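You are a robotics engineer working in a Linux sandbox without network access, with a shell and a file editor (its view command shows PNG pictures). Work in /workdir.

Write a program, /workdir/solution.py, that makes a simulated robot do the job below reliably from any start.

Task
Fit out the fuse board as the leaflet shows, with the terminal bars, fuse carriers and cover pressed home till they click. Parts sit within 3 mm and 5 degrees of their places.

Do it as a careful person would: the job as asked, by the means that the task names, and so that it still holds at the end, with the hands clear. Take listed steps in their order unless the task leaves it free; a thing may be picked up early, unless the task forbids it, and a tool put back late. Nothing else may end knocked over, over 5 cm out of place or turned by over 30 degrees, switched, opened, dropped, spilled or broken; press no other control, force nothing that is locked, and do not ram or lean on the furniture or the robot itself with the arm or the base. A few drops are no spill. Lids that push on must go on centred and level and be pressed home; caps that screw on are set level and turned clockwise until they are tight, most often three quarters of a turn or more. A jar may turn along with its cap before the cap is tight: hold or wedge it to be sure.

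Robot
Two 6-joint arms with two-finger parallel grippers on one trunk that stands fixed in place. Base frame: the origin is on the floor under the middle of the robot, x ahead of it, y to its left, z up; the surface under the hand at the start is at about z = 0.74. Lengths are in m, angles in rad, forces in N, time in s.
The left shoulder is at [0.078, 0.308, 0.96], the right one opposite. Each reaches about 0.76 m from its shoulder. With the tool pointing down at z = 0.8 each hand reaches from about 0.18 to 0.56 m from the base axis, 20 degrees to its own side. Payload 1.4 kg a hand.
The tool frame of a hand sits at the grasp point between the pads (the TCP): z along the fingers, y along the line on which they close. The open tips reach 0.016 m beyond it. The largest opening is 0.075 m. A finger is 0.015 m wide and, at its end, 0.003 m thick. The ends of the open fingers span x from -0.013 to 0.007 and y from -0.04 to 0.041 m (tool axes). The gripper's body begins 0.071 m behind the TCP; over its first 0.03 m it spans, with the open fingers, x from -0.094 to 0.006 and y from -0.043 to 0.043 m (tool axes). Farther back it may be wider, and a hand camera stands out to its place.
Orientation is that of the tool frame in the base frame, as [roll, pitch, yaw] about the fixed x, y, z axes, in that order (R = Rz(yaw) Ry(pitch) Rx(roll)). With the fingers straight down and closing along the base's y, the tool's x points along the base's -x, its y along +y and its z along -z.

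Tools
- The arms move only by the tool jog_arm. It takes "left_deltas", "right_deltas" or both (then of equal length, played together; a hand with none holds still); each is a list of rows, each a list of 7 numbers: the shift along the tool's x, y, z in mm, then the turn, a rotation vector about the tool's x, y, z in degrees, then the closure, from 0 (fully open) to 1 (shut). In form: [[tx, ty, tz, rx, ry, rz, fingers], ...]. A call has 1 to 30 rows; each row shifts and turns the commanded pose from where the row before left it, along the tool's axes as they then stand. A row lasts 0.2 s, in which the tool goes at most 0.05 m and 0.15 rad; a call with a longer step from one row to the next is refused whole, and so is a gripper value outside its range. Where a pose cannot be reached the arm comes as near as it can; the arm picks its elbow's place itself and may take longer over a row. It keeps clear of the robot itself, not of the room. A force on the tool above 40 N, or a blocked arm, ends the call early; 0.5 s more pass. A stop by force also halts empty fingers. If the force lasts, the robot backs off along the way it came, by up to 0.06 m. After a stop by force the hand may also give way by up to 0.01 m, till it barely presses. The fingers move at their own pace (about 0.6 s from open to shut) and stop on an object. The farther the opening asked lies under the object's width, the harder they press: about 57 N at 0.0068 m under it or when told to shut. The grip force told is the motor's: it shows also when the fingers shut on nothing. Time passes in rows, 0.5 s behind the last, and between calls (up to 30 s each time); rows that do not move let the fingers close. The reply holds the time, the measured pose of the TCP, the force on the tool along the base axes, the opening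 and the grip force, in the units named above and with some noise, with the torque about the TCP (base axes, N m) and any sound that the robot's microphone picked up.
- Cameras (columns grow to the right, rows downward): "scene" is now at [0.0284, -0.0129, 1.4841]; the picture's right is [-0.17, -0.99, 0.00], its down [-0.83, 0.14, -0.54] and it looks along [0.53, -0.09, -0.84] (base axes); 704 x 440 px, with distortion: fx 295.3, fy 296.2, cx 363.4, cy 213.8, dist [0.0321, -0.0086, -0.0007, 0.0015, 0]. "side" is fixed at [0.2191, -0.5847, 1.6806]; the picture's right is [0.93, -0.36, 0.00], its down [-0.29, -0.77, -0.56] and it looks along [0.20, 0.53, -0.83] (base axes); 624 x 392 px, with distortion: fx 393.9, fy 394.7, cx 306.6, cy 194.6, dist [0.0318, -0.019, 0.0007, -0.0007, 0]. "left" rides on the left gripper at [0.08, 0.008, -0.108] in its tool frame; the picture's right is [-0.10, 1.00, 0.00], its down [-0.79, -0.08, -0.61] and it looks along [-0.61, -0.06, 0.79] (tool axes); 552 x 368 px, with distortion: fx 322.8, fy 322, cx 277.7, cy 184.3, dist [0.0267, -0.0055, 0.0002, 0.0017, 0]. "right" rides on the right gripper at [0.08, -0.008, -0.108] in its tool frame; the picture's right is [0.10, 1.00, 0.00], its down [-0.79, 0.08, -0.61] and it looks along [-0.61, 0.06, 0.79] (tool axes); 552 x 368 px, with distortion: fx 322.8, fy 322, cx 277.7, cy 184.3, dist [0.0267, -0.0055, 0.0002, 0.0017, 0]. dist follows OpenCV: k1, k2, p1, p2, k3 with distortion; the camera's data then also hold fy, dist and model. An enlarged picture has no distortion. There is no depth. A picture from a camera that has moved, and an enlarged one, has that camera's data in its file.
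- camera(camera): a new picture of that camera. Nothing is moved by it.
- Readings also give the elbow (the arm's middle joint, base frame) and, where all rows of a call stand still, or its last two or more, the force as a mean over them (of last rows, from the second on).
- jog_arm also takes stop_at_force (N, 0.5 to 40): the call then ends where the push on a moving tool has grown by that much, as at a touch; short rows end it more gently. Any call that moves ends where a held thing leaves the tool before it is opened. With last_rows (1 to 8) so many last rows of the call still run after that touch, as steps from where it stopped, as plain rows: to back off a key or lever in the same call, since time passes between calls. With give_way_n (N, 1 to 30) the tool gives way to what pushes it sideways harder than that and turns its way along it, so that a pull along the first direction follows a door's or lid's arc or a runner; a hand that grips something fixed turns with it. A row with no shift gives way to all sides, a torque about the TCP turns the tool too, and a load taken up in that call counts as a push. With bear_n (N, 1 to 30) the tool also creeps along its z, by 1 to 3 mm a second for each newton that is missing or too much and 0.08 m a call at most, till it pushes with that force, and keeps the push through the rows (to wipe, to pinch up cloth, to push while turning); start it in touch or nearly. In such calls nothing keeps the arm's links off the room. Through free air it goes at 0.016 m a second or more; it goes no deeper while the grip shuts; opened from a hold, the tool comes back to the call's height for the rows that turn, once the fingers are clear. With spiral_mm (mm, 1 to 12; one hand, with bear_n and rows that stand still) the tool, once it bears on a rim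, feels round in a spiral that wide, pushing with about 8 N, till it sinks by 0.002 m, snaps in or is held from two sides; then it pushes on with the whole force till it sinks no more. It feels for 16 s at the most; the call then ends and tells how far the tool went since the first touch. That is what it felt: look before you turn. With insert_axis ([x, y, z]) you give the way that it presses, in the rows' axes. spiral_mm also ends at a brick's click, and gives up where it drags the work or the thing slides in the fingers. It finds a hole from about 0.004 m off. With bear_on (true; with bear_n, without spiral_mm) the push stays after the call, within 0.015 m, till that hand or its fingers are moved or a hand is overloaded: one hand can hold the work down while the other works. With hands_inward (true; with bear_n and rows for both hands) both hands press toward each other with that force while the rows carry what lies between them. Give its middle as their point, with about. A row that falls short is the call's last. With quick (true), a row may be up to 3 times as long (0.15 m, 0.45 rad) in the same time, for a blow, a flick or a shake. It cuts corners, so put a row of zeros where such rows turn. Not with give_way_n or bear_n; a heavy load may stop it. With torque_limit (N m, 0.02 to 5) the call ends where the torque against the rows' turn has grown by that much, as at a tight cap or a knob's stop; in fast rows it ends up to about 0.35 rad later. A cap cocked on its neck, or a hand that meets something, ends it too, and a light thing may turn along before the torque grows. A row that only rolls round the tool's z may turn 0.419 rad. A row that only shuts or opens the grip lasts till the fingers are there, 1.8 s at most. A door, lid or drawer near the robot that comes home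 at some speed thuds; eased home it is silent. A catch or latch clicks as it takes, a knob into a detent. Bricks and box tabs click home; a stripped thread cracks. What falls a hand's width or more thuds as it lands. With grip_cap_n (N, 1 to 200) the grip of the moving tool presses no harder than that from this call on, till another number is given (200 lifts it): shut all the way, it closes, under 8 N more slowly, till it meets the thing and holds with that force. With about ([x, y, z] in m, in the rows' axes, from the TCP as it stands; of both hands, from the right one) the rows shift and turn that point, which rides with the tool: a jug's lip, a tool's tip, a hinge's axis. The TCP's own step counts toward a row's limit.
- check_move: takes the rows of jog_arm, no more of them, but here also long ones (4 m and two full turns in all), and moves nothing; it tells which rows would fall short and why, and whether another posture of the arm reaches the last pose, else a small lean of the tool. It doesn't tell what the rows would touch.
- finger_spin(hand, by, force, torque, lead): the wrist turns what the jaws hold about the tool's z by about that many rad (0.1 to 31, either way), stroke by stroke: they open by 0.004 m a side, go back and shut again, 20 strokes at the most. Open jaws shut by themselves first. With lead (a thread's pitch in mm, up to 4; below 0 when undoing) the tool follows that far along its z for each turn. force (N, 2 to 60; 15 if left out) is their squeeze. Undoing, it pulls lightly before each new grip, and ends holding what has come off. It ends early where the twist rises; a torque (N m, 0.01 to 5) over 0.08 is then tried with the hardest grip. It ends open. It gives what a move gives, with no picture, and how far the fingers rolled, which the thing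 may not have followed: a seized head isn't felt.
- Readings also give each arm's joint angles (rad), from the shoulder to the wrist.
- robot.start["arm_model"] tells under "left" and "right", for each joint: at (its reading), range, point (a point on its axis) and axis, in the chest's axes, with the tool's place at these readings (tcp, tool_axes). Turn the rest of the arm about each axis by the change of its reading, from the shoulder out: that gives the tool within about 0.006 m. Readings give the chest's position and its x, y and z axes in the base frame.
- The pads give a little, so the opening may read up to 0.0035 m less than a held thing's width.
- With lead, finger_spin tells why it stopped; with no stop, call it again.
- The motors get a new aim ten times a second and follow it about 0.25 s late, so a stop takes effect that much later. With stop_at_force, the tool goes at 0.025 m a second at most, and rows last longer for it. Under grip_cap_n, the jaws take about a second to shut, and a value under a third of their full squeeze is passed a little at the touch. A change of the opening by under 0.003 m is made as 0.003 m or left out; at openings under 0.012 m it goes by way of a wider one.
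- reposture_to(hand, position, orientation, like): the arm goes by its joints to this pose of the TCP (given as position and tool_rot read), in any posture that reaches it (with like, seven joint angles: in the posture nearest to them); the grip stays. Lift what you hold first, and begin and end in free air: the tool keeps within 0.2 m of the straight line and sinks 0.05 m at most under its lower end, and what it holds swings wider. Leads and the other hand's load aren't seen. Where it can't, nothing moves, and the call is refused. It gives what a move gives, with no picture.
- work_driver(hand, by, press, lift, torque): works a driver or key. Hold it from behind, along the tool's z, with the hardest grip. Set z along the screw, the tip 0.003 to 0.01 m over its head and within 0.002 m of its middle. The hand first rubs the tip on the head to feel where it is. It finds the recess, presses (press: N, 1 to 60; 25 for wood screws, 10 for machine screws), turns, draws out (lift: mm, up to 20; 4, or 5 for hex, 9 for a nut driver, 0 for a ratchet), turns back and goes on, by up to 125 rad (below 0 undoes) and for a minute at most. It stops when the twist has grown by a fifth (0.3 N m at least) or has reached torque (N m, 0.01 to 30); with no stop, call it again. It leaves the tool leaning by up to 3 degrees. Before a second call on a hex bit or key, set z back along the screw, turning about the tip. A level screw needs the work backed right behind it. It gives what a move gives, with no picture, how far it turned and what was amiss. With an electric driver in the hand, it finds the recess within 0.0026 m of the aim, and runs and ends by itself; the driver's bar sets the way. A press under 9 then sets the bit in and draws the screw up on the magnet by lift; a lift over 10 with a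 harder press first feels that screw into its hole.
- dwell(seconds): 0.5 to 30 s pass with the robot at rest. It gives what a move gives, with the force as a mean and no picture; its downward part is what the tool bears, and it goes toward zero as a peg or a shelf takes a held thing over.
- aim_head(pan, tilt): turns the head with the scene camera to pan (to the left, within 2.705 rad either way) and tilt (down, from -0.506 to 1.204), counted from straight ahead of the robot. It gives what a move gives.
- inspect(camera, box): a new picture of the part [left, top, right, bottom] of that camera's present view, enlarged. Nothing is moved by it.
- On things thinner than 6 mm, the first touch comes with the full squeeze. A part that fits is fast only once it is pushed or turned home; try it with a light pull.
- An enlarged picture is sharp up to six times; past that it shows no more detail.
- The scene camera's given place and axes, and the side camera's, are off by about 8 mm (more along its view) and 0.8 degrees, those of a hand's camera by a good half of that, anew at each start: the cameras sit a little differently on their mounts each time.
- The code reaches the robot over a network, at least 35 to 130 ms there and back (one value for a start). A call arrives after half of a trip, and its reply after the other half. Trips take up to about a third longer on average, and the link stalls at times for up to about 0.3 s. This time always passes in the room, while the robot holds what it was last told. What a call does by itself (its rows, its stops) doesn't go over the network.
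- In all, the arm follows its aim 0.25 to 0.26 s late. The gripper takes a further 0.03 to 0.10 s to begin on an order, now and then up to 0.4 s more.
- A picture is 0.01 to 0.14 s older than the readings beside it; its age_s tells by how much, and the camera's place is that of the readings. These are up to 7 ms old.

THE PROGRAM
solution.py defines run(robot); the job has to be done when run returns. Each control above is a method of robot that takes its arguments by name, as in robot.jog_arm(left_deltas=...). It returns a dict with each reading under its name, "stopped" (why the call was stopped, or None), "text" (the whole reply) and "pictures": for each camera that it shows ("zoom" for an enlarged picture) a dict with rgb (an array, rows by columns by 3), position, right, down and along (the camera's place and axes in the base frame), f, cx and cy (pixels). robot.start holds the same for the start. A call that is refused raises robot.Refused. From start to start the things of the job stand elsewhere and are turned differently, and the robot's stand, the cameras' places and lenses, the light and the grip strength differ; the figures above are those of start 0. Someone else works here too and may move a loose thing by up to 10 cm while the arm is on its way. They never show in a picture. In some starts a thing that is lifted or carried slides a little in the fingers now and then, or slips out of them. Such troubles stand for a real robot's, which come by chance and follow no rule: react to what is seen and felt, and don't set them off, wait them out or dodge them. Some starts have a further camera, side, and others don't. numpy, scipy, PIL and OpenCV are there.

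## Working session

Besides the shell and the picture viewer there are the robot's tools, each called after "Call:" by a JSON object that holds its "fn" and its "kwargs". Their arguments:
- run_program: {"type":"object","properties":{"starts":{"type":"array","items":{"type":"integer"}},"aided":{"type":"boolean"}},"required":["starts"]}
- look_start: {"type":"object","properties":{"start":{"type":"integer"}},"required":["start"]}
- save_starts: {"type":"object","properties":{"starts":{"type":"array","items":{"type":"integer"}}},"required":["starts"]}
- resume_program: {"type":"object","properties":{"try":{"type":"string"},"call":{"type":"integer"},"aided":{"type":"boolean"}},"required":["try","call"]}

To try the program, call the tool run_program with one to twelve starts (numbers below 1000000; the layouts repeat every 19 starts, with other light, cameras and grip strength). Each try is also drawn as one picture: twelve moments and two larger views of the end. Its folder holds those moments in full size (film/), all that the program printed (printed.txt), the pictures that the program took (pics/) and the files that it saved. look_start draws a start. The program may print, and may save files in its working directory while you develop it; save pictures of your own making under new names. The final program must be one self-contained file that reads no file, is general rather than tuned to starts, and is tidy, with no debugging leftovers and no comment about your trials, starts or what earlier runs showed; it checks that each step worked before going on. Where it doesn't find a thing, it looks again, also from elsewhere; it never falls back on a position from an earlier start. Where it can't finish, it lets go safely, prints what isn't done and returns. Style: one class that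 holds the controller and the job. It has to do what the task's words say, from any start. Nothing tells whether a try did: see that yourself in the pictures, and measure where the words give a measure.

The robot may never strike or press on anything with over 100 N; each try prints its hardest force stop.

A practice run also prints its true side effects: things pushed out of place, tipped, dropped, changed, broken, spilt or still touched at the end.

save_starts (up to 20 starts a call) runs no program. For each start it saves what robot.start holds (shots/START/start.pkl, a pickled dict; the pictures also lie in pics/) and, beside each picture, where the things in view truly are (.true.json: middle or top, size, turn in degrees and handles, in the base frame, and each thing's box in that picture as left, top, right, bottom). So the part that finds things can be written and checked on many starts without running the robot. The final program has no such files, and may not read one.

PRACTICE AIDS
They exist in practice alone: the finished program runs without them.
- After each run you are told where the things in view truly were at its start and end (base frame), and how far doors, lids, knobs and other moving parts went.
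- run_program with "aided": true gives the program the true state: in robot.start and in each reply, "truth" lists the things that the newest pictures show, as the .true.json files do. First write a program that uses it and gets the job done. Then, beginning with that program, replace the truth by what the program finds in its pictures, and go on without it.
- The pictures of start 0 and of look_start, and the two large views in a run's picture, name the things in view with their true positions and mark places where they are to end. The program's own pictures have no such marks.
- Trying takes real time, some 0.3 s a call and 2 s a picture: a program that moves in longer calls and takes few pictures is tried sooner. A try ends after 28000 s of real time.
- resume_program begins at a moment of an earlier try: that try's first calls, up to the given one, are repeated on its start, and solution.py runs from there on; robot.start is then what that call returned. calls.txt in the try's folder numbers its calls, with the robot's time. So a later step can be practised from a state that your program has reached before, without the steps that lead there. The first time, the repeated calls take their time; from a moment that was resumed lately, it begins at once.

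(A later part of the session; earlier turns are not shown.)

```bash
cd /workdir; cat src/f_job.py
```

```text
# ---------------------------------------------------------------- the controller and the job

LEANS = (-30, -25, -20, -10, 0, 10, 15, 20, 25, 30, 35, 40, 44, 48, 52, 56)
SLANTS = [(0, 0), *product((-8, 8, -14, 14, -20, 20), (0,)), *product((-14, 0, 14), (-20, 20))]
SHAKE = (0, 0.5, -0.5, 0.5, -0.5, 0)    # small rolls of the hand, which free the joints from their friction
FORCES = (7, 12, 17, 22, 26, 30)


class FuseBoardJob:
    """Steps that fail raise RuntimeError; the hand then lets go, looks again and tries anew."""

    def __init__(self, robot):
        self.robot = robot
        self.sizes = {name: picture["rgb"].shape[1::-1] for name, picture in robot.start["pictures"].items()}
        self.arms = [make_arm(name, robot.start) for name in ("left", "right")]
        self.take_readings(robot.start)
        for arm in self.arms:
            arm.aim = arm.read
        self.seats = seats()
        self.loose = []
        self.board = self.head = self.whole = self.working = None
        self.clicked = False

    # ------------------------------------------------------------ moving

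    def take_readings(self, reply):
        for arm in self.arms:
            axes = Rotation.from_euler("xyz", reply[f"{arm.name}_tool_rot"]).as_matrix()
            arm.read = frame(np.array(reply[f"{arm.name}_position"]) * 1000, axes)
            arm.joints = solve(arm, arm.read, np.array(reply[f"{arm.name}_joint angles"])[JOINTS])[0]
            arm.pose = true_pose(arm, arm.joints)
            arm.opening = reply[f"{arm.name}_opening"] * 1000
            arm.force = np.array(reply[f"{arm.name}_ft_force"])

    def send(self, arm, aims=(), pace=30.0, still=0):
        """Leads the arm's command through these poses, in rows rounded as the robot rounds them."""
        rows = []
        for aim in aims:
            start, twist = arm.aim, between(arm.aim, aim)
            count = int(max(np.linalg.norm(twist[:3]) / pace, np.linalg.norm(twist[3:]) / 0.12)) + 1
            for n in range(1, count + 1):
                row = between(arm.aim, start @ step(twist * n / count))
                rows.append([*row[:3].round(1), *np.degrees(row[3:]).round(2), arm.closure])
                arm.aim = arm.aim @ frame(rows[-1][:3]) @ spin(*rows[-1][3:6])
        rows = np.array(rows + [[0] * 6 + [arm.closure]] * still, float).tolist()
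        for first in range(0, len(rows), 30):
            reply = self.robot.jog_arm(**{f"{arm.name}_deltas": rows[first:first + 30]})
            self.take_readings(reply)
            self.clicked |= "click" in reply["text"]
            if reply["stopped"] or "out of reach" in reply["text"]:
                arm.aim = arm.read
                raise RuntimeError(f"the {arm.name} arm was stopped: {reply['stopped'] or 'out of reach'}")

    def set_fingers(self, arm, opening):
        arm.closure = float(np.clip(1 - opening / FULL_OPENING, 0, 1))
        self.send(arm, still=3)

    def reach(self, arm, target):
        joints, room = joints_for(arm, target)
        if room < 2:
            raise RuntimeError(f"the {arm.name} arm cannot reach {target[:3, 3].round()}")
        return joints

    def command(self, arm, target, force=0.0, point=None):
        """The command that holds the tool at a pose while a point of it pushes straight down."""
        joints = self.reach(arm, target)
        push = np.array([0, 0, -force])
        lever = np.zeros(3) if point is None else point - target[:3, 3]
        give = forward(arm, joints)[1].T @ np.r_[push, np.cross(lever, push)] / STIFFNESS
        return frame(arm.trim) @ forward(arm, np.clip(joints + give, arm.low + 0.02, arm.high - 0.02))[0]

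    def glide(self, arm, target, pace=10.0, shake=SHAKE):
        """Goes straight to a nearby pose; gives how far the tool stays off, along the base axes."""
        aim = self.command(arm, target)
        self.send(arm, [aim @ spin(z=roll) for roll in shake], pace)
        return (arm.pose - target)[:3, 3]

    def settle(self, arm, target, within=1.0, pace=10.0, rounds=5):
        """Glides to a pose and trims the command until the tool is there."""
        for count in range(rounds):
            miss = self.glide(arm, target, pace)
            note('  settle', miss) #DEV
            if np.linalg.norm(miss * (1, 1, 0.5)) < within:
                break
            arm.trim = np.clip(arm.trim - (0.6 if count else 0.25) * miss, (-4, -4, -4), (4, 4, 12))
        return miss

    def rise(self, arm, height, pace=6.0):
        self.glide(arm, raised(arm.pose, height), pace, shake=[0])

    def sweep(self, arm, *stations, pace=35.0):
        """A free move by the joints, through these joint angles."""
        path = [solve(arm, arm.aim, arm.joints)[0]]
        for joints in stations:
            path += list(np.linspace(path[-1], joints, int(np.abs(joints - path[-1]).max() / 0.11) + 2)[1:])
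        arm.trim = np.zeros(3)
        self.send(arm, [forward(arm, joints)[0] for joints in path[1:]], pace)

    def obstacles(self, without=None):
        things = [(thing.model, thing.pose) for thing in self.loose if thing is not without]
        return [(self.board_model(), self.board), *things]

    def travel(self, arm, target):
        """Goes to a pose over everything in between, and not along the leaflet at the back."""
        points = hand_points(FULL_OPENING * (1 - arm.closure) if arm.held is None else arm.opening)
        if arm.held is not None:
            points = np.r_[points, apply(arm.held.pose, surface_points(arm.held.model))]
        start, obstacles = arm.pose, self.obstacles()
        drawn = [frame((min(0, 600 - pose[0, 3]), 0, 0)) @ pose for pose in (start, target)]
        way = [start, *drawn, target] if np.linalg.norm((start - target)[:2, 3]) > 60 else [start, target]
        level = min(max(start[2, 3], target[2, 3]), min(start[2, 3], target[2, 3]) + 60)
        for lift in (0, 12, 25, 40, 60, 85, 115):
            stations = [joints_for(arm, raised(pose, max(0, level + lift - pose[2, 3])))[0] for pose in way]
            swept = np.concatenate([apply(true_pose(arm, joints), points)
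                                    for a, b in zip(stations, stations[1:])
                                    for joints in np.linspace(a, b, int(np.abs(a - b).max() / 0.04) + 2)])
            low = swept[swept[:, 2] < TABLE_Z + 115]
            if not len(low) or (low[:, 2].min() > TABLE_Z + 20 and clearance(low, obstacles) > 12):
                break
        pace = 35 if arm.held is None else 25
        if level + lift > start[2, 3] + 10:
            self.sweep(arm, stations[0], pace=pace)
        self.sweep(arm, *stations[1:], pace=pace)
        if level + lift > target[2, 3] + 2:
            self.sweep(arm, self.reach(arm, target), pace=15)

    def park(self, arm):
        """Takes the hand out of the head camera's view and out of the other hand's way."""
        target = pointing((170, arm.side * 540, 950), arm.side * 45)
        if self.board is None:
            self.sweep(arm, self.reach(arm, target))
        elif np.linalg.norm((arm.pose - target)[:3, 3]) > 60:
            self.travel(arm, target)

    def approach(self, arm, target, opening):
        """Parks the other hand and brings this one, empty, to a pose."""
        self.park(self.arms[arm is self.arms[0]])
        self.working, arm.closure = arm, float(1 - opening / FULL_OPENING)
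        self.travel(arm, target)

    def press(self, arm, target, point, most):
        """Pushes a point straight down with growing force until it clicks, and eases off again."""
        for force in FORCES:
            if self.clicked or force > most:
                break
            self.send(arm, [self.command(arm, target, force, point)], pace=6, still=1)
            note('press', force, arm.force, (arm.pose - target)[:3, 3], between(target, arm.pose)[3:] * 57.3, self.clicked) #DEV
        self.send(arm, [self.command(arm, frame(arm.pose[:3, 3], target[:3, :3]), 1.0)], pace=15)

    # ------------------------------------------------------------ seeing

    def picture(self, camera, box=None):
        box = (0, 0, *self.sizes[camera]) if box is None else box
        return make_view(self.robot.inspect(camera=camera, box=[int(side) for side in box])["pictures"]["zoom"])

    def zoom_on(self, camera, x, y):
        """An enlarged picture of the head camera that holds this stretch of the table."""
        pixels = project(self.whole, apply(inverse(camera), list(product(x, y, (TABLE_Z, TABLE_Z + 50)))))
        return self.picture("scene", [*np.maximum(pixels.min(0), 0), *np.minimum(pixels.max(0), self.sizes["scene"])])

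    def board_model(self):
        blocks = board_blocks()
        for seat in self.seats:
            if seat.filled:
                shape = KINDS[seat.kind]
                size = np.abs(seat.pose[:3, :3] @ shape.size)
                blocks.append(block(*apply(seat.pose, (0, 0, shape.base)), size, seat.colour, shape.radius, 0.4))
        return solid(blocks)

    def find_the_board(self):
        """Finds the board, and from it the head camera's true pose."""
        for pan, tilt in ((0.0, 0.95), (0.15, 0.9), (-0.15, 1.0)):
            self.take_readings(self.robot.aim_head(pan=pan, tilt=tilt))
            self.whole = self.picture("scene")
            rough = find_board(self.whole)
            if rough is None:
                continue
            x, y = rough[:2, 3]
            view = self.zoom_on(self.whole.told, (x - 110, x + 110), (y - 215, y + 215))
            fit = locate(view, self.board_model(), inverse(view.told) @ rough, spread(8, 1.5))
            if fit.quality > 0.5:
                self.board = levelled(view.told @ fit.pose, TABLE_Z)
                self.head = self.board @ inverse(fit.pose)
                return
        raise RuntimeError("the board is not to be seen")

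    def survey(self):
        """Finds the parts that are not yet on the board."""
        for arm in self.arms:
            self.park(arm)
        views = [self.zoom_on(self.head, (290, 810), (y - 240, y + 240)) for y in (-380, 0, 380)]
        wanted = [(seat.kind, seat.colour) for seat in self.seats if not seat.filled]
        self.loose = find_parts(table_map(views, self.head), wanted)
        note('survey', len(self.loose), 'of', len(wanted)) #DEV

    def calibrate_camera(self, arm):
        """Finds where the hand's camera truly sits from the fingertips in its picture."""
        self.set_fingers(arm, FULL_OPENING)
        for x, y, lean in ((300, 350, -10), (280, 280, -15), (330, 420, -5), (260, 380, -20)):
            self.sweep(arm, self.reach(arm, pointing((x, arm.side * y, 930), 0, lean)))
            view = self.picture(arm.name)
            told = inverse(view.told) @ arm.read
            tips = (APEX + (0, arm.opening / 2, 0)) * [(1, -1, 1), (1, 1, 1)]
            found = [find_apex(view, pixel) for pixel in project(view, apply(told, tips))]
            if all(pixel is not None for pixel in found):
                def misfit(twist):
                    return np.r_[(project(view, apply(told @ step(twist), tips)) - found).ravel(),
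                                 twist[:3] * 0.05, twist[3:] * 40]
                result = least_squares(misfit, np.zeros(6))
                note('eye', result.x * DEG, result.cost) #DEV
                if result.cost < 1.0:
                    arm.eye = told @ step(result.x)
                    return
        raise RuntimeError(f"the {arm.name} fingertips are not to be seen")

    def calibrate_arm(self, arm):
        """Looks at the board from several postures to learn the arm's errors."""
        self.park(self.arms[arm is self.arms[0]])
        good = 0
        for x, y, z, yaw, lean in ((80, -60, 160, 0, 15), (30, -30, 125, 0, 35), (110, -20, 120, 75, 0),
                                   (100, -70, 140, -25, 10), (60, -50, 170, 20, 25), (20, -80, 150, 0, 20)):
            place = apply(self.board, (-arm.side * x, y, z))
            self.sweep(arm, self.reach(arm, pointing(place, arm.side * yaw, lean)))
            good += self.sight_board(arm, self.look(arm), tries=1200 if good else 3000) is not None
            if good == 3:
                return
        raise RuntimeError(f"the {arm.name} camera does not make out the board")

    def look(self, arm):
        view = self.picture(arm.name)
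        hide_hand(view, arm.eye, arm.opening)
        return view

    def sight_board(self, arm, view, covered=(), tries=800):
        """Learns from the board where the arm is; gives the board's pose in the camera's frame, or None."""
        view = Record(**{**vars(view), "free": view.free.copy()})
        if len(covered):
            hide(view, covered, 6)
        doubt, tool = tool_doubt(arm), inverse(self.board) @ arm.pose
        fit = locate(view, self.board_model(), arm.eye @ inverse(tool), carried(doubt, tool), tries=tries)
        seen = self.board @ inverse(fit.pose) @ arm.eye
        cov, surprise = carried(fit.cov, inverse(seen) @ self.board), between(arm.pose, seen)
        note('board', fit.match, fit.quality, surprise * DEG, np.sqrt(np.diag(cov)) * DEG) #DEV
        if fit.match < 0.5 or fit.quality < 0.45 or surprise @ np.linalg.solve(doubt + cov, surprise) > 50:
            return None
        learn(arm, seen, cov)
        arm.pose = true_pose(arm, arm.joints)
        return fit.pose

    def sight_loose(self, arm, thing, pose, doubt):
        """A loose part's pose as this arm has to reckon with it here."""
        view, camera = self.look(arm), arm.eye @ inverse(arm.pose)
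        others = [(model, camera @ place) for model, place in self.obstacles(thing)
                  if np.linalg.norm((place - thing.pose)[:2, 3]) < 90 + 0.9 * model.span.max()]
        fit = locate(view, thing.model, camera @ pose, doubt, others, tries=600)
        note('loose', fit.match, fit.quality, between(camera @ pose, fit.pose) * DEG) #DEV
        if fit.match < 0.5 or fit.quality < 0.45:
            raise RuntimeError(f"the {thing.colour} {thing.kind} is not where it was")
        return levelled(inverse(camera) @ fit.pose)

    def find_again(self, arm, thing):
        """A first sight of a loose part from the hand, near where the head camera saw it."""
        doubt = carried(tool_doubt(arm), inverse(thing.pose) @ arm.pose) + spread((3, 3, 1), (0.3, 0.3, 5))
        return self.sight_loose(arm, thing, thing.pose, doubt)

    def sight_held(self, arm, view, doubt):
        """Measures anew how the part lies in the hand; tells whether it was made out."""
        held = arm.held
        others = [(self.board_model(), arm.eye @ inverse(arm.pose) @ self.board)]
        fit = locate(view, held.model, arm.eye @ held.pose, doubt, others, tries=500)
        note('held', fit.match, fit.quality, between(arm.eye @ held.pose, fit.pose) * DEG) #DEV
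        if fit.quality > 0.4:
            held.pose = inverse(arm.eye) @ fit.pose
        return fit.quality > 0.4

    def sight_seated(self, arm, seat):
        """How a part that has been let go lies in its seat's frame, or None."""
        view, model = self.look(arm), solid(part_blocks(seat.kind, seat.colour))
        place = arm.eye @ inverse(arm.pose) @ self.board @ seat.pose
        board = self.sight_board(arm, view, apply(raised(place, 2), corners(model)[::len(model.span)]))
        board = place @ inverse(seat.pose) if board is None else board
        fit = locate(view, model, board @ raised(seat.pose, 1), spread((0.8, 1, 2.5), (4, 3, 1)),
                     [(self.board_model(), board)], tries=500)
        note('seated', fit.match, fit.quality, between(board @ seat.pose, fit.pose) * DEG) #DEV
        return None if fit.quality < 0.4 else inverse(board @ seat.pose) @ fit.pose

    # ------------------------------------------------------------ planning

    def strain(self, arm, tool, opening, obstacles, least_room=9):
        """A cost for a tool pose, from the room that the joints and the hand have; infinite if they have none."""
        points = apply(tool, hand_points(opening))
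        room = joints_for(arm, tool)[1] if points[:, 2].min() > TABLE_Z - 3.5 else 0
        if room < least_room:
            return np.inf
        gap = clearance(points[points[:, 2] < TABLE_Z + 110], obstacles)
        return np.inf if gap < 0.5 else 1.5 * max(0, 22 - room) + 8 * max(0, 3 - gap)

    def hands(self, most_lean=90):
        return [(number, lean) for number in (0, 1) for lean in LEANS if abs(lean) <= most_lean]

    def ways_to_take(self, thing, pose, hands, slants=((0, 0),)):
        """The best grip on a thing at this pose, for each (arm's number, lean) that has one."""
        width, around, ways = KINDS[thing.kind].size[0], self.obstacles(thing), {}
        for (number, lean), flip, (roll, skew) in product(hands, (0, 180), slants):
            grip = grasp(thing.kind, lean, flip, roll, skew)
            for slack in (14, 8):
                opening = min(width + slack + 0.5 * abs(skew), FULL_OPENING)
                cost = (self.strain(self.arms[number], pose @ grip, opening, around)
                        + 2 * abs(roll) + 0.8 * abs(skew) + 14 - slack)
                if cost < ways.get((number, lean), Record(cost=np.inf)).cost:
                    ways[number, lean] = Record(cost=cost, grip=grip, opening=opening)
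        return ways

    def ways_to_set(self, thing, goal, hands, rolls=(0,)):
        """The best turn of a held thing at its goal, for each (arm's number, lean) that has one."""
        width, around, ways = KINDS[thing.kind].size[0], self.obstacles(thing), {}
        for (number, lean), flip, roll in product(hands, (0, 180), rolls):
            turned = spin(z=flip) @ spin(y=roll)
            tool = raised(goal @ turned @ grasp(thing.kind, lean), 3)
            cost = self.strain(self.arms[number], tool, width + 2, around) + 4 * abs(roll) + 0.5 * abs(lean - 10)
            if cost < ways.get((number, lean), Record(cost=np.inf)).cost:
                ways[number, lean] = Record(cost=cost, turned=turned)
        return ways

    def plan(self, thing, takings, settings):
        """The best pair of a way to take a thing and a way to set it down, or None."""
        plans = [Record(thing=thing, arm=self.arms[number], lean=lean, grip=take.grip, opening=take.opening,
                        turned=settings[number, lean].turned,
                        cost=take.cost + settings[number, lean].cost + 10 * (self.arms[number] is not self.working))
                 for (number, lean), take in takings.items() if (number, lean) in settings]
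        return cheapest(plans)

    def plan_relay(self, thing, takings, settings):
        """A plan that takes a thing to a free spot on the table, from where it can be fitted."""
        hands = sorted(takings, key=lambda hand: takings[hand].cost + 0.5 * abs(hand[1]))[:3]
        around, points, plans = self.obstacles(thing), surface_points(thing.model), []
        for x, y, yaw in product((360, 405, 470), range(-120, 361, 60), (-90, -45, 0, 45)):
            spot = frame((x, y, TABLE_Z)) @ spin(z=yaw)
            if clearance(apply(spot, points), around) > 25:
                there = self.plan(thing, takings, self.ways_to_set(thing, spot, hands))
                onward = there and self.plan(thing, self.ways_to_take(thing, spot, settings), settings)
                if onward:
                    there.spot = spot
                    there.cost += onward.cost + 0.03 * np.linalg.norm((spot - thing.pose)[:2, 3])
                    plans.append(there)
        return cheapest(plans)

    def plan_drag(self, thing):
        """A plan that hooks a far part from behind and draws it nearer along the table."""
        around, plans = self.obstacles(thing), []
        for arm, lean, flip, behind in product(self.arms, range(-58, 59, 4), (0, 180), (14, 9, 5)):
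            grip = hook(lean, flip, np.sign(lean) * behind)
            back = -np.sign(lean) * (thing.pose @ spin(z=flip))[:3, 0]
            cost = self.strain(arm, thing.pose @ grip, 0, around, 5) if abs(lean) > 20 else np.inf
            for length in range(15, 151, 15) if cost < np.inf else ():
                pose = frame(back * length) @ thing.pose
                if (clearance(apply(pose, surface_points(thing.model)), around) < 18
                        or self.strain(arm, pose @ grip, 0, around, 5) == np.inf):
                    break
                plans.append(Record(thing=thing, arm=arm, grip=grip, shift=back * length,
                                    cost=cost + abs(lean) - 4 * behind + 2 * max(pose[0, 3], 620)))
        return cheapest(plans)

    # ------------------------------------------------------------ handling parts

    def pick(self, plan):
        arm, thing, shape = plan.arm, plan.thing, KINDS[plan.thing.kind]
        over = shape.base + shape.size[2] - shape.tip + 8
        self.approach(arm, raised(thing.pose @ plan.grip, over + 16), plan.opening)
        pose = self.find_again(arm, thing)
        self.settle(arm, raised(pose @ plan.grip, over), 2.0)
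        pose = self.sight_loose(arm, thing, pose, spread(1.5, (0.4, 0.4, 2)))
        miss = self.settle(arm, pose @ plan.grip, 1.2, pace=3, rounds=4)
        if miss[2] > 3:
            raise RuntimeError(f"the fingers do not get down beside the {thing.colour} {thing.kind}")
        self.set_fingers(arm, 0)
        note('gripped', miss, arm.opening) #DEV
        if not shape.size[0] - 4 < arm.opening < shape.size[0] + 4:
            raise RuntimeError(f"the fingers missed the {thing.colour} {thing.kind}")
        self.loose = [other for other in self.loose if other is not thing]
        held = inverse(frame(miss @ pose[:3, :3] * (0, 1, 1)) @ grasp(thing.kind, plan.lean))
        slant = np.degrees(np.arcsin(abs(plan.grip[2, 1])))
        arm.held = Record(thing=thing, pose=held, model=solid(part_blocks(thing.kind, thing.colour)))
        self.send(arm, [self.command(arm, raised(arm.pose, shape.below + rise)) for rise in (3, 8, 14, 22)], pace=5)
        if not self.sight_held(arm, self.look(arm), spread((0.7, 2.5, 2.5), (4, 1 + slant / 2, 1))):
            raise RuntimeError(f"the {thing.colour} {thing.kind} does not lie well in the hand")

    def let_go(self, arm, slack):
        """Opens the fingers a little and takes them straight up off the part."""
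        shape = KINDS[arm.held.thing.kind]
        arm.held = None
        self.glide(arm, arm.pose, shake=SHAKE[-3:])
        self.set_fingers(arm, shape.size[0] + slack)
        self.rise(arm, shape.base + shape.size[2] - shape.tip + 14, pace=4)

    def relay(self, plan):
        """Takes a thing and stands it on the plan's spot."""
        arm, thing = plan.arm, plan.thing
        self.pick(plan)
        target = plan.spot @ plan.turned @ inverse(arm.held.pose)
        self.travel(arm, raised(target, 22))
        self.settle(arm, raised(target, 8), 3.0)
        self.glide(arm, raised(target, -3), pace=2)
        thing.pose = levelled(arm.pose @ arm.held.pose, TABLE_Z)
        self.let_go(arm, 10)
        self.loose.append(thing)

    def drag(self, plan):
        arm, thing = plan.arm, plan.thing
        self.approach(arm, raised(thing.pose @ plan.grip, 35), 0)
        pose = self.find_again(arm, thing)
        target = pose @ plan.grip
        self.settle(arm, raised(target, 18), 2.0)
        note('hooked', self.glide(arm, target, pace=3)) #DEV
        self.glide(arm, frame(plan.shift) @ target, pace=6, shake=[0])
        self.rise(arm, 35)
        thing.pose = frame(plan.shift) @ thing.pose
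        thing.pose = levelled(self.find_again(arm, thing), TABLE_Z)

    def line_up(self, arm, place, height):
        """Holds the part true over its place on the board; gives the tool's pose for the part at that place."""
        for count in range(4):
            target = self.board @ place @ inverse(arm.held.pose)
            self.settle(arm, raised(target, height + (0 if count else 5)), 1.0 if count else 2.5)
            view = self.look(arm)
            seen = self.sight_held(arm, view, spread((0.4, 1.5, 1.5), (2.5, 0.5, 0.5)))
            board = self.sight_board(arm, view, apply(arm.eye @ arm.held.pose, corners(arm.held.model)))
            if seen and board is not None and count:
                note('off', between(board @ place, arm.eye @ arm.held.pose) * DEG) #DEV
                target = self.board @ place @ inverse(arm.held.pose)
                if np.linalg.norm((arm.pose - target)[:2, 3]) > 1:
                    self.settle(arm, raised(target, height))
                return target
        raise RuntimeError("the part cannot be lined up with its place")

    def insert(self, seat, plan):
        arm, shape, place = plan.arm, KINDS[seat.kind], seat.pose @ plan.turned
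        self.travel(arm, raised(self.board @ place @ inverse(arm.held.pose), seat.entry + 16))
        self.clicked = False
        for _ in range(4):
            target = self.line_up(arm, place, (12.5 if seat.kind == "cover" else seat.entry) + 5)
            miss = self.glide(arm, target, pace=1.5)
            note('down', miss, self.clicked, arm.force) #DEV
            self.sight_held(arm, self.look(arm), spread((0.4, 1.5, 1.5), (2.5, 0.5, 0.5))) #DEV
            if miss[2] < (4 if seat.kind == "shield" else min(seat.entry, 12.5) - 1):
                break
        else:
            raise RuntimeError(f"the {seat.name} does not go in")
        if seat.kind != "shield":
            self.press(arm, target, apply(self.board @ place, (0, 0, shape.base + shape.size[2] / 2)), 30)
        self.let_go(arm, 3 if seat.kind == "shield" else 5)
        self.sight_seated(arm, seat)
        seat.filled = True

    def fill(self, seat):
        """Gets a fitting part into a seat, by way of the table if it lies awkwardly."""
        things = [thing for thing in self.loose if (thing.kind, thing.colour) == (seat.kind, seat.colour)]
        if not things:
            raise RuntimeError(f"there is no {seat.colour} {seat.kind} to be seen")
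        rolls = range(-12, 13, 3) if seat.kind == "bar" else (0,)
        settings = self.ways_to_set(things[0], self.board @ seat.pose, self.hands(KINDS[seat.kind].lean), rolls)
        for _ in range(6):
            plan = cheapest(self.plan(thing, self.ways_to_take(thing, thing.pose, settings), settings)
                            for thing in things)
            if plan:
                note('==', seat.name, plan.arm.name, plan.lean, plan.opening, plan.cost) #DEV
                self.pick(plan)
                return self.insert(seat, plan)
            thing = min(things, key=lambda thing: thing.pose[0, 3])
            takings = self.ways_to_take(thing, thing.pose, self.hands(), SLANTS if seat.kind == "bar" else SLANTS[:1])
            plan = self.plan_relay(thing, takings, settings)
            if plan:
                note('== relay', thing.pose[:2, 3], plan.arm.name, plan.lean, plan.opening, plan.cost, plan.spot[:2, 3], heading(plan.spot)) #DEV
                self.relay(plan)
                continue
            plan = self.plan_drag(thing)
            if not plan:
                break
            note('== drag', thing.pose[:2, 3], plan.arm.name, plan.shift) #DEV
            self.drag(plan)
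        raise RuntimeError(f"the {seat.colour} {seat.kind} cannot be got at")

    def prepare(self):
        for arm in self.arms:
            self.calibrate_camera(arm)
            self.park(arm)
        self.find_the_board()
        self.survey()
        for arm in self.arms:
            self.calibrate_arm(arm)

    def run(self):
        self.prepare()
        for seat in self.seats:
            if not seat.filled:
                self.fill(seat)


def run(robot):
    FuseBoardJob(robot).run()
```

```bash
cd /workdir; cat src/c_vision.py src/d_find.py
```

```text
# ---------------------------------------------------------------- pictures and model fitting

EDGES = np.array([(a, b, c, i, j) for a, b, c in ((0, 1, 2), (1, 2, 0), (2, 0, 1))
                  for i in (0, 1) for j in (0, 1)])


def make_view(picture):
    """An enlarged picture with its camera's told pose and a mask of the pixels that may be used."""
    rgb = picture["rgb"]
    axes = Rotation.from_matrix(np.stack([picture[key] for key in ("right", "down", "along")], 1))
    return Record(rgb=cv2.GaussianBlur(rgb.astype(np.float32), (0, 0), 0.7), size=np.array(rgb.shape[1::-1]),
                  f=picture["f"], centre=np.array([picture["cx"], picture["cy"]]),
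                  told=frame(np.array(picture["position"]) * 1000, axes.as_matrix()),
                  free=np.ones(rgb.shape[:2], np.uint8))


def project(view, points):
    return view.f * points[..., :2] / np.maximum(points[..., 2:], 1.0) + view.centre


def rays(view, pixels):
    flat = (np.asarray(pixels, float) - view.centre) / view.f
    return np.concatenate([flat, np.ones_like(flat[..., :1])], -1)


def on_plane(view, camera, pixels, height):
    """Where the pixels' rays meet the level plane at this height."""
    along = rays(view, pixels) @ camera[:3, :3].T
    return camera[:3, 3] + along * (height - camera[2, 3]) / np.minimum(along[..., 2:], -1e-3)


def sample(image, pixels):
    pixels = pixels.astype(np.float32)
    return cv2.remap(image, pixels[..., 0], pixels[..., 1], cv2.INTER_LINEAR, borderMode=cv2.BORDER_REPLICATE)


def tinted(colours):
    """Colours with their brightness played down, since shade changes it more than the hue."""
    colours = np.asarray(colours, np.float32)
    return colours - 0.6 * colours.mean(-1, keepdims=True)


def usable(view, pixels):
    whole = np.round(pixels).astype(int)
    inside = np.clip(whole, 2, view.size - 3)
    return (whole == inside).all(-1) & (view.free[inside[..., 1], inside[..., 0]] > 0)


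def hide(view, points, margin):
    """Bars the outline of these points (camera frame), grown by some pixels, from use."""
    hull = cv2.convexHull(np.round(project(view, points)).astype(np.int32))
    cv2.fillConvexPoly(view.free, hull, 0)
    cv2.polylines(view.free, [hull], True, 0, 2 * int(margin) + 1)


def hide_hand(view, tool, opening):
    margin = 1.5 + view.f / 110
    for piece, side in product(FINGER, (-1, 1)):
        hide(view, apply(tool, (piece + (0, opening / 2, 0)) * (1, side, 1)), margin)
    hide(view, apply(tool, list(product([9], (-90, 90), (-63, -120)))), margin)


def cast(scene, directions):
    """What each ray meets among (model, pose) pairs: depth, colour, face axis, model and box number."""
    count = len(directions)
    hit = Record(depth=np.full(count, np.inf), colour=np.tile(np.array(RGB["table"], float), (count, 1)),
                 face=np.full(count, 2), model=np.full(count, -1), box=np.full(count, -1))
    for number, (model, pose) in enumerate(scene):
        along = directions @ pose[:3, :3]
        along = np.where(np.abs(along) < 1e-9, 1e-9, along)[:, None]
        low, high = ((model.span[:, :, end] - inverse(pose)[:3, 3]) / along for end in (0, 1))
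        near = np.minimum(low, high)
        depth = near.max(2)
        depth = np.where((depth <= np.maximum(low, high).min(2)) & (depth > 0), depth, np.inf)
        ray = np.flatnonzero(depth.min(1) < hit.depth)
        box = depth[ray].argmin(1)
        hit.depth[ray], hit.colour[ray] = depth[ray, box], model.colour[box]
        hit.face[ray], hit.model[ray], hit.box[ray] = near[ray, box].argmax(1), number, box
    hit.shaded = hit.colour * np.where(hit.face == 2, 1.0, 0.8)[:, None]
    return hit


def edge_axes(view, pose, points, directions):
    """The pixels of points on a model's edges, with the edges' tangents and normals there."""
    pixels = project(view, apply(pose, points))
    tangent = project(view, apply(pose, points + 0.1 * directions)) - pixels
    tangent /= np.linalg.norm(tangent, axis=1)[:, None] + 1e-12
    return pixels, tangent, tangent[:, ::-1] * (-1, 1)


def outline(view, model, pose, others, creases):
    """Points on the model's edges that should show, with the change of colour expected across them."""
    eye = inverse(pose)[:3, 3]
    marks = [np.empty((0, 3))]
    for box, (edge, (a, b, c, i, j)) in product(np.flatnonzero(model.weight > 0), enumerate(EDGES)):
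        span, radius = model.span[box], model.radius[box]
        facing = int((eye[b] - span[b, i]) * (2 * i - 1) > 0) + int((eye[c] - span[c, j]) * (2 * j - 1) > 0)
        if facing == 0 or (facing == 2 and (radius > 0.6 or not creases)):
            continue
        line = np.empty((40, 3))
        line[:, a], line[:, b], line[:, c] = np.linspace(*span[a] + (radius, -radius), 40), span[b, i], span[c, j]
        seen = apply(pose, line)
        pixels = project(view, seen)
        near = (seen[:, 2] > 10) & (np.abs(pixels - view.size / 2) < 0.6 * view.size).all(1)
        run = np.r_[0, np.cumsum(np.linalg.norm(np.diff(pixels, axis=0), axis=1) * (near[1:] & near[:-1]))]
        at = np.interp(np.arange(2.5, run[-1] - 2, 4.0), run, line[:, a])
        marks.append(np.c_[np.full(len(at), box), np.full(len(at), edge), at])
    box, edge, at = np.concatenate(marks).T
    box, n = box.astype(int), np.arange(len(at))
    a, b, c, i, j = EDGES[edge.astype(int)].T
    points, along, inward = np.zeros((3, len(at), 3))
    points[n, a], points[n, b], points[n, c] = at, model.span[box, b, i], model.span[box, c, j]
    along[n, a], inward[n, b], inward[n, c] = 1, 1 - 2 * i, 1 - 2 * j
    pixels, _, normal = edge_axes(view, pose, points, along)
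    far_left, left, right, far_right = (cast([(model, pose), *others], rays(view, pixels + side * normal))
                                        for side in (-2.0, -0.3, 0.3, 2.0))
    crease = (far_left.colour == far_right.colour).all(1)
    keep = (usable(view, pixels)
            & (((left.model == 0) & (left.box == box)) | ((right.model == 0) & (right.box == box)))
            & (np.minimum(left.depth, right.depth) > apply(pose, points)[:, 2] * (1 - 4 / view.f) - 0.3)
            & (left.colour == far_left.colour).all(1) & (right.colour == far_right.colour).all(1)
            & (~crease | ((far_left.face != far_right.face) & creases)))
    outward = np.cross(along, points - eye)
    outward *= (-np.sign((outward * inward).sum(1)) / np.linalg.norm(outward, axis=1))[:, None]
    points += model.radius[box][:, None] * (inward + outward)
    return Record(points=points[keep], along=along[keep], change=(far_right.shaded - far_left.shaded)[keep],
                  crease=crease[keep], weight=model.weight[box][keep])


def find_edges(view, pose, marks, reach):
    """The picture's edge nearest to each mark, within some pixels: its place, normal and strength."""
    pixels, tangent, normal = edge_axes(view, pose, marks.points, marks.along)
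    offsets = np.arange(-reach - 2, reach + 2.1, 0.5)
    across = pixels[:, None] + offsets[None, :, None] * normal[:, None]
    profile = sum(sample(view.rgb, across + k * tangent[:, None]) for k in (-1.2, 0, 1.2)) / 3
    change, offsets = profile[:, 4:] - profile[:, :-4], offsets[2:-2]
    expected = marks.change / (np.linalg.norm(marks.change, axis=1)[:, None] + 1e-6)
    size = np.linalg.norm(change, axis=2)
    response = np.where(marks.crease[:, None], size, (change * expected[:, None]).sum(2))
    response *= usable(view, across[:, 2:-2])
    before, here, after = response[:, :-2], response[:, 1:-1], response[:, 2:]
    peak = (here >= before) & (here > after) & (before != 0) & (after != 0)
    score = (peak * np.maximum(here, 0) ** 1.5 / (size[:, 1:-1] + 1e-6)
             * np.exp(-0.5 * (offsets[1:-1] / (0.8 * reach + 1)) ** 2))
    best = np.arange(len(score)), score.argmax(1)
    bend = np.minimum(before[best] - 2 * here[best] + after[best], -1e-6)
    offset = offsets[1:-1][best[1]] + 0.5 * np.clip(0.5 * (before[best] - after[best]) / bend, -1, 1)
    return pixels + offset[:, None] * normal, normal, np.clip((here[best] - 5) / 25, 0, 1) * (score[best] > 0)


def fit_edges(view, model, pose, prior, cov, others=(), reaches=(6, 4, 3, 2)):
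    """Refines a pose (camera frame); gives it with its covariance and the share of edges that agree."""
    information = np.linalg.inv(cov)
    for reach in reaches:
        marks = outline(view, model, pose, others, reach <= 3)
        if (~marks.crease).sum() < 8:
            return Record(pose=pose, cov=cov, quality=0.0)
        found, normal, strength = find_edges(view, pose, marks, reach)
        for round_ in range(5):
            seen = apply(pose, marks.points)
            miss = ((found - project(view, seen)) * normal).sum(1)
            slope = np.c_[normal, -(normal * seen[:, :2]).sum(1) / seen[:, 2]] * view.f / seen[:, 2:] @ pose[:3, :3]
            slope = np.c_[slope, np.cross(marks.points, slope)]
            scale = max(0.5, reach * (0.6 - 0.09 * round_))
            weight = strength * marks.weight / (2 * scale * (1 + (miss / scale) ** 2)) ** 2
            total = (slope.T * weight) @ slope + information
            pose = pose @ step(np.linalg.solve(total, slope.T @ (weight * miss) - information @ between(prior, pose)))
    agree = (np.abs(miss) < 1.2) & (strength > 0.1)
    return Record(pose=pose, cov=np.linalg.inv(total), quality=agree[~marks.crease].mean())


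def colour_marks(view, model, pose, others, rng):
    """Points on and beside the model, most of them near its edges, with their expected colours."""
    ends = corners(model)[np.tile(model.weight > 0, 8)]
    seen = apply(pose, ends)
    pixels, pad = project(view, seen), 12 * view.f / max(np.median(seen[:, 2]), 60)
    low, high = np.maximum(pixels.min(0) - pad, -0.15 * view.size), np.minimum(pixels.max(0) + pad, 1.15 * view.size)
    if (high - low < 8).any():
        return None
    cell = np.sqrt(np.prod(high - low) / 9000)
    grid = np.stack(np.meshgrid(*(np.arange(a, b, cell) for a, b in zip(low, high))), -1)
    directions = rays(view, grid.reshape(-1, 2))
    hit = cast([(model, pose), *others], directions)
    points = np.where((hit.model >= 0)[:, None], apply(inverse(pose), directions * np.minimum(hit.depth, 1e4)[:, None]),
                      on_plane(view, inverse(pose), grid.reshape(-1, 2), ends[:, 2].min()))
    beside = np.linalg.norm((points - np.clip(points, ends.min(0), ends.max(0)))[:, :2], axis=1) < 12
    image = hit.shaded.reshape(*grid.shape[:2], 3)
    contrast = np.linalg.norm(image - cv2.GaussianBlur(image, (0, 0), 3), axis=2).ravel()
    chance = (np.minimum(contrast, 30) + 4) * beside
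    if np.count_nonzero(chance) < 30:
        return None
    chosen = rng.choice(len(points), min(500, np.count_nonzero(chance)), replace=False, p=chance / chance.sum())
    return points[chosen], hit.shaded[chosen]


def search_pose(view, model, prior, cov, others=(), tries=1200):
    """Cross-entropy search around a prior pose, scored by how expected and seen colours correlate."""
    rng = np.random.default_rng(0)
    mean, scatter = np.zeros(6), cov
    for round_ in range(5):
        if round_ in (0, 2):
            marks = colour_marks(view, model, prior @ step(mean), others, rng)
            if marks is None:
                return prior, 0.0
        twists = rng.multivariate_normal(mean, scatter, tries * (1 if round_ else 2), method="eigh")
        twists[0] = mean
        axes = prior[:3, :3] @ Rotation.from_rotvec(twists[:, 3:]).as_matrix()
        pixels = project(view, marks[0] @ axes.transpose(0, 2, 1) + apply(prior, twists[:, :3])[:, None])
        blurred = cv2.GaussianBlur(tinted(view.rgb), (0, 0), np.clip(0.12 * np.median(pixels.std(0)), 1, 6))
        used = usable(view, pixels)[..., None].astype(np.float32)
        count = used.sum(1, keepdims=True) + 1e-3
        seen, wanted = sample(blurred, pixels), tinted(marks[1])[None]
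        seen, wanted = (used * (colours - (used * colours).sum(1, keepdims=True) / count) for colours in (seen, wanted))
        match = (seen * wanted).sum((1, 2)) / np.sqrt((seen ** 2).sum((1, 2)) * (wanted ** 2).sum((1, 2)) + 1e-3)
        match *= np.minimum(1, count.ravel() / (0.7 * np.median(count) + 10))
        score = match - 0.004 * ((twists @ np.linalg.inv(cov)) * twists).sum(1)
        best = np.argsort(-score)[:30]
        mean = np.average(twists[best], 0, np.exp((score[best] - score[best[0]]) / 0.03))
        scatter = 1.3 * np.cov(twists[best].T) + 0.002 * cov
    return prior @ step(mean), match[best[0]]


def locate(view, model, prior, cov, others=(), tries=1200):
    """A model's pose in the camera's frame: a coarse search by colour, then a fit to the edges."""
    pose, match = search_pose(view, model, prior, cov, others, tries)
    fit = fit_edges(view, model, pose, prior, 2 * cov, others)
    fit.match = match
    return fit


def find_apex(view, pixel):
    """The topmost point of the dark fingertip that is expected near this pixel, or None."""
    zoom = 4 * view.f / 323
    reach = int(6.5 * zoom)
    patch = cv2.getRectSubPix(view.rgb, (2 * reach + 1,) * 2, tuple(map(float, pixel)))
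    grey = cv2.resize(patch, None, fx=4, fy=4, interpolation=cv2.INTER_CUBIC).max(2)
    dark, light = np.percentile(grey, 3), np.median(grey[:len(grey) // 2])
    _, labels, stats, _ = cv2.connectedComponentsWithStats((grey < (dark + light) / 2).astype(np.uint8))
    rising = [n for n, (_, top, _, height, _) in enumerate(stats)
              if n and top > 0 and top + height == len(grey) and height > 4 * zoom]
    if light < dark + 45 or not rising:
        return None
    finger = max(rising, key=lambda n: stats[n, 4])
    top = stats[finger, 1]
    columns = np.nonzero(labels[top:top + int(3 * zoom)] == finger)[1]
    if np.ptp(columns) > 9 * zoom:
        return None
    return pixel - reach + np.array([columns.mean() + 0.5, top]) / 4 - 0.5


# ---------------------------------------------------------------- finding things on the table

MAP_X, MAP_Y, CELL = (240, 860), (-640, 640), 2.0


def table_map(views, camera):
    """The table as seen from straight above, pieced together from pictures of one camera."""
    x, y = np.meshgrid(np.arange(*MAP_X, CELL), np.arange(*MAP_Y, CELL))
    points = np.dstack([x, y, np.full(x.shape, TABLE_Z + 8)])
    pixels = [project(view, apply(inverse(camera), points)) for view in views]
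    source = np.argmin([np.abs(p / view.size - 0.5).max(2) for p, view in zip(pixels, views)], 0)
    image = np.choose(source[..., None], [sample(view.rgb, p) for p, view in zip(pixels, views)])
    image *= (RGB["table"] / np.median(image, (0, 1))).astype(np.float32)
    hue, saturation, value = cv2.split(cv2.cvtColor(image, cv2.COLOR_RGB2HSV))
    grounds = dict(table=(saturation < 0.17) & (value > 80) & (value < 215),
                   wood=(np.abs(hue - 35) < 10) & (saturation > 0.25) & (saturation < 0.75))
    return Record(image=tinted(image), grounds=grounds, points=points, source=source, views=views, camera=camera)


def contrasts(chart, size, ground):
    """For each heading of a rectangle: how its colour differs from this ground around it, all over the map."""
    reach = int((np.hypot(*size) / 2 + 20) / CELL)
    x, y = np.meshgrid(*[np.arange(-reach, reach + 1) * CELL] * 2)
    power = (chart.image ** 2).sum(2)
    result = {}
    for yaw in range(0, 180, 12):
        c, s = np.cos(np.radians(yaw)), np.sin(np.radians(yaw))
        outside = np.maximum(np.abs(c * x + s * y) - size[0] / 2, np.abs(c * y - s * x) - size[1] / 2)
        body, band = (mask.astype(np.float32) / mask.sum() for mask in (outside < 0, np.abs(outside - 10) < 3))
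        inner, outer = cv2.filter2D(chart.image, -1, body), cv2.filter2D(chart.image, -1, band)
        scatter = cv2.filter2D(power, -1, (body + band) / 2) - (((inner + outer) / 2) ** 2).sum(2)
        share = np.minimum(cv2.filter2D(chart.grounds[ground].astype(np.float32), -1, band) / 0.5, 1)
        result[yaw] = (inner - outer) * (share / (2 * np.sqrt(np.maximum(scatter, 0) + 9)))[..., None]
    return result


def spots(chart, contrast, colour, ground, count):
    """The places that look most like a rectangle of this colour on that ground: point, heading and view."""
    direction = tinted(RGB[colour]) - tinted(RGB[ground])
    scores = np.array([layer @ direction for layer in contrast.values()]) / np.linalg.norm(direction)
    best = scores.max(0)
    for _ in range(count):
        cell = np.unravel_index(best.argmax(), best.shape)
        if best[cell] < 0.3:
            return
        yield chart.points[cell], list(contrast)[scores[:, cell[0], cell[1]].argmax()], chart.views[chart.source[cell]]
        best[np.linalg.norm(chart.points - chart.points[cell], axis=2) < 28] = 0


def make_thing(kind, colour, pose, ground="table"):
    """A loose part; its model also holds the rack's rail if it stands in one."""
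    rail = [block(0, 0, -RACK_TOP, (64, 46, RACK_TOP - 0.1), "wood", weight=0),
            block(0, 0, -RACK_TOP, (64, 80, 8), "wood", weight=0)] if ground == "wood" else []
    return Record(kind=kind, colour=colour, pose=pose, ground=ground, model=solid(part_blocks(kind, colour) + rail))


def find_parts(chart, wanted):
    """The upright parts on the map, as many of each (kind, colour) as the list names at most."""
    eye, found = chart.camera[:3, 3], []
    for kind, shape in KINDS.items():
        ground, height = ("wood", RACK_TOP) if kind == "carrier" else ("table", 0.0)
        colours = [colour for name, colour in wanted if name == kind]
        contrast = contrasts(chart, np.maximum(shape.size[:2], 14), ground) if colours else None
        for colour in sorted(set(colours)):
            for point, yaw, view in spots(chart, contrast, colour, ground, colours.count(colour) + 3):
                middle = TABLE_Z + height + shape.base + shape.size[2] / 2
                x, y, _ = eye + (point - eye) * (middle - eye[2]) / (point[2] - eye[2])
                thing = make_thing(kind, colour, frame((x, y, TABLE_Z + height)) @ spin(z=yaw), ground)
                fit = locate(view, thing.model, inverse(chart.camera) @ thing.pose,
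                             spread((4, 4, 0.3), (0.1, 0.1, 8)), tries=300)
                thing.pose, thing.spot, thing.score = chart.camera @ fit.pose, point, fit.match + 0.5 * fit.quality
                thing.info = (round(float(fit.match), 2), round(float(fit.quality), 2)) #DEV
                if fit.match > 0.45 and fit.quality > 0.3:
                    found.append(thing)
    things, missing = [], list(wanted)
    for thing in sorted(found, key=lambda thing: -thing.score):
        if (thing.kind, thing.colour) in missing and all(np.linalg.norm(thing.spot - t.spot) > 20 for t in things):
            things.append(thing)
            missing.remove((thing.kind, thing.colour))
    chart.found = found #DEV
    return things


def find_board(view):
    """The board's rough pose from a picture of the whole table: the dark patch of its size."""
    chart, model, fits = table_map([view], view.told), solid(board_blocks()), []
    dark = chart.image.mean(2) < 0.65 * tinted(RGB["table"]).mean()
    for patch in cv2.findContours(dark.astype(np.uint8), cv2.RETR_EXTERNAL, cv2.CHAIN_APPROX_SIMPLE)[0]:
        (column, row), sides, angle = cv2.minAreaRect(patch)
        if np.abs(np.sort(sides) * CELL - (160, 330)).max() < 50:
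            for yaw in angle + np.array([0, 180]) + 90 * (sides[0] < sides[1]):
                pose = frame((MAP_X[0] + column * CELL - 12, MAP_Y[0] + row * CELL, TABLE_Z)) @ spin(z=yaw)
                fits.append(search_pose(view, model, inverse(view.told) @ pose, spread((12, 12, 8), (1, 1, 3))))
    pose, match = max(fits, key=lambda fit: fit[1], default=(None, 0.0))
    return view.told @ pose if match > 0.5 else None
```

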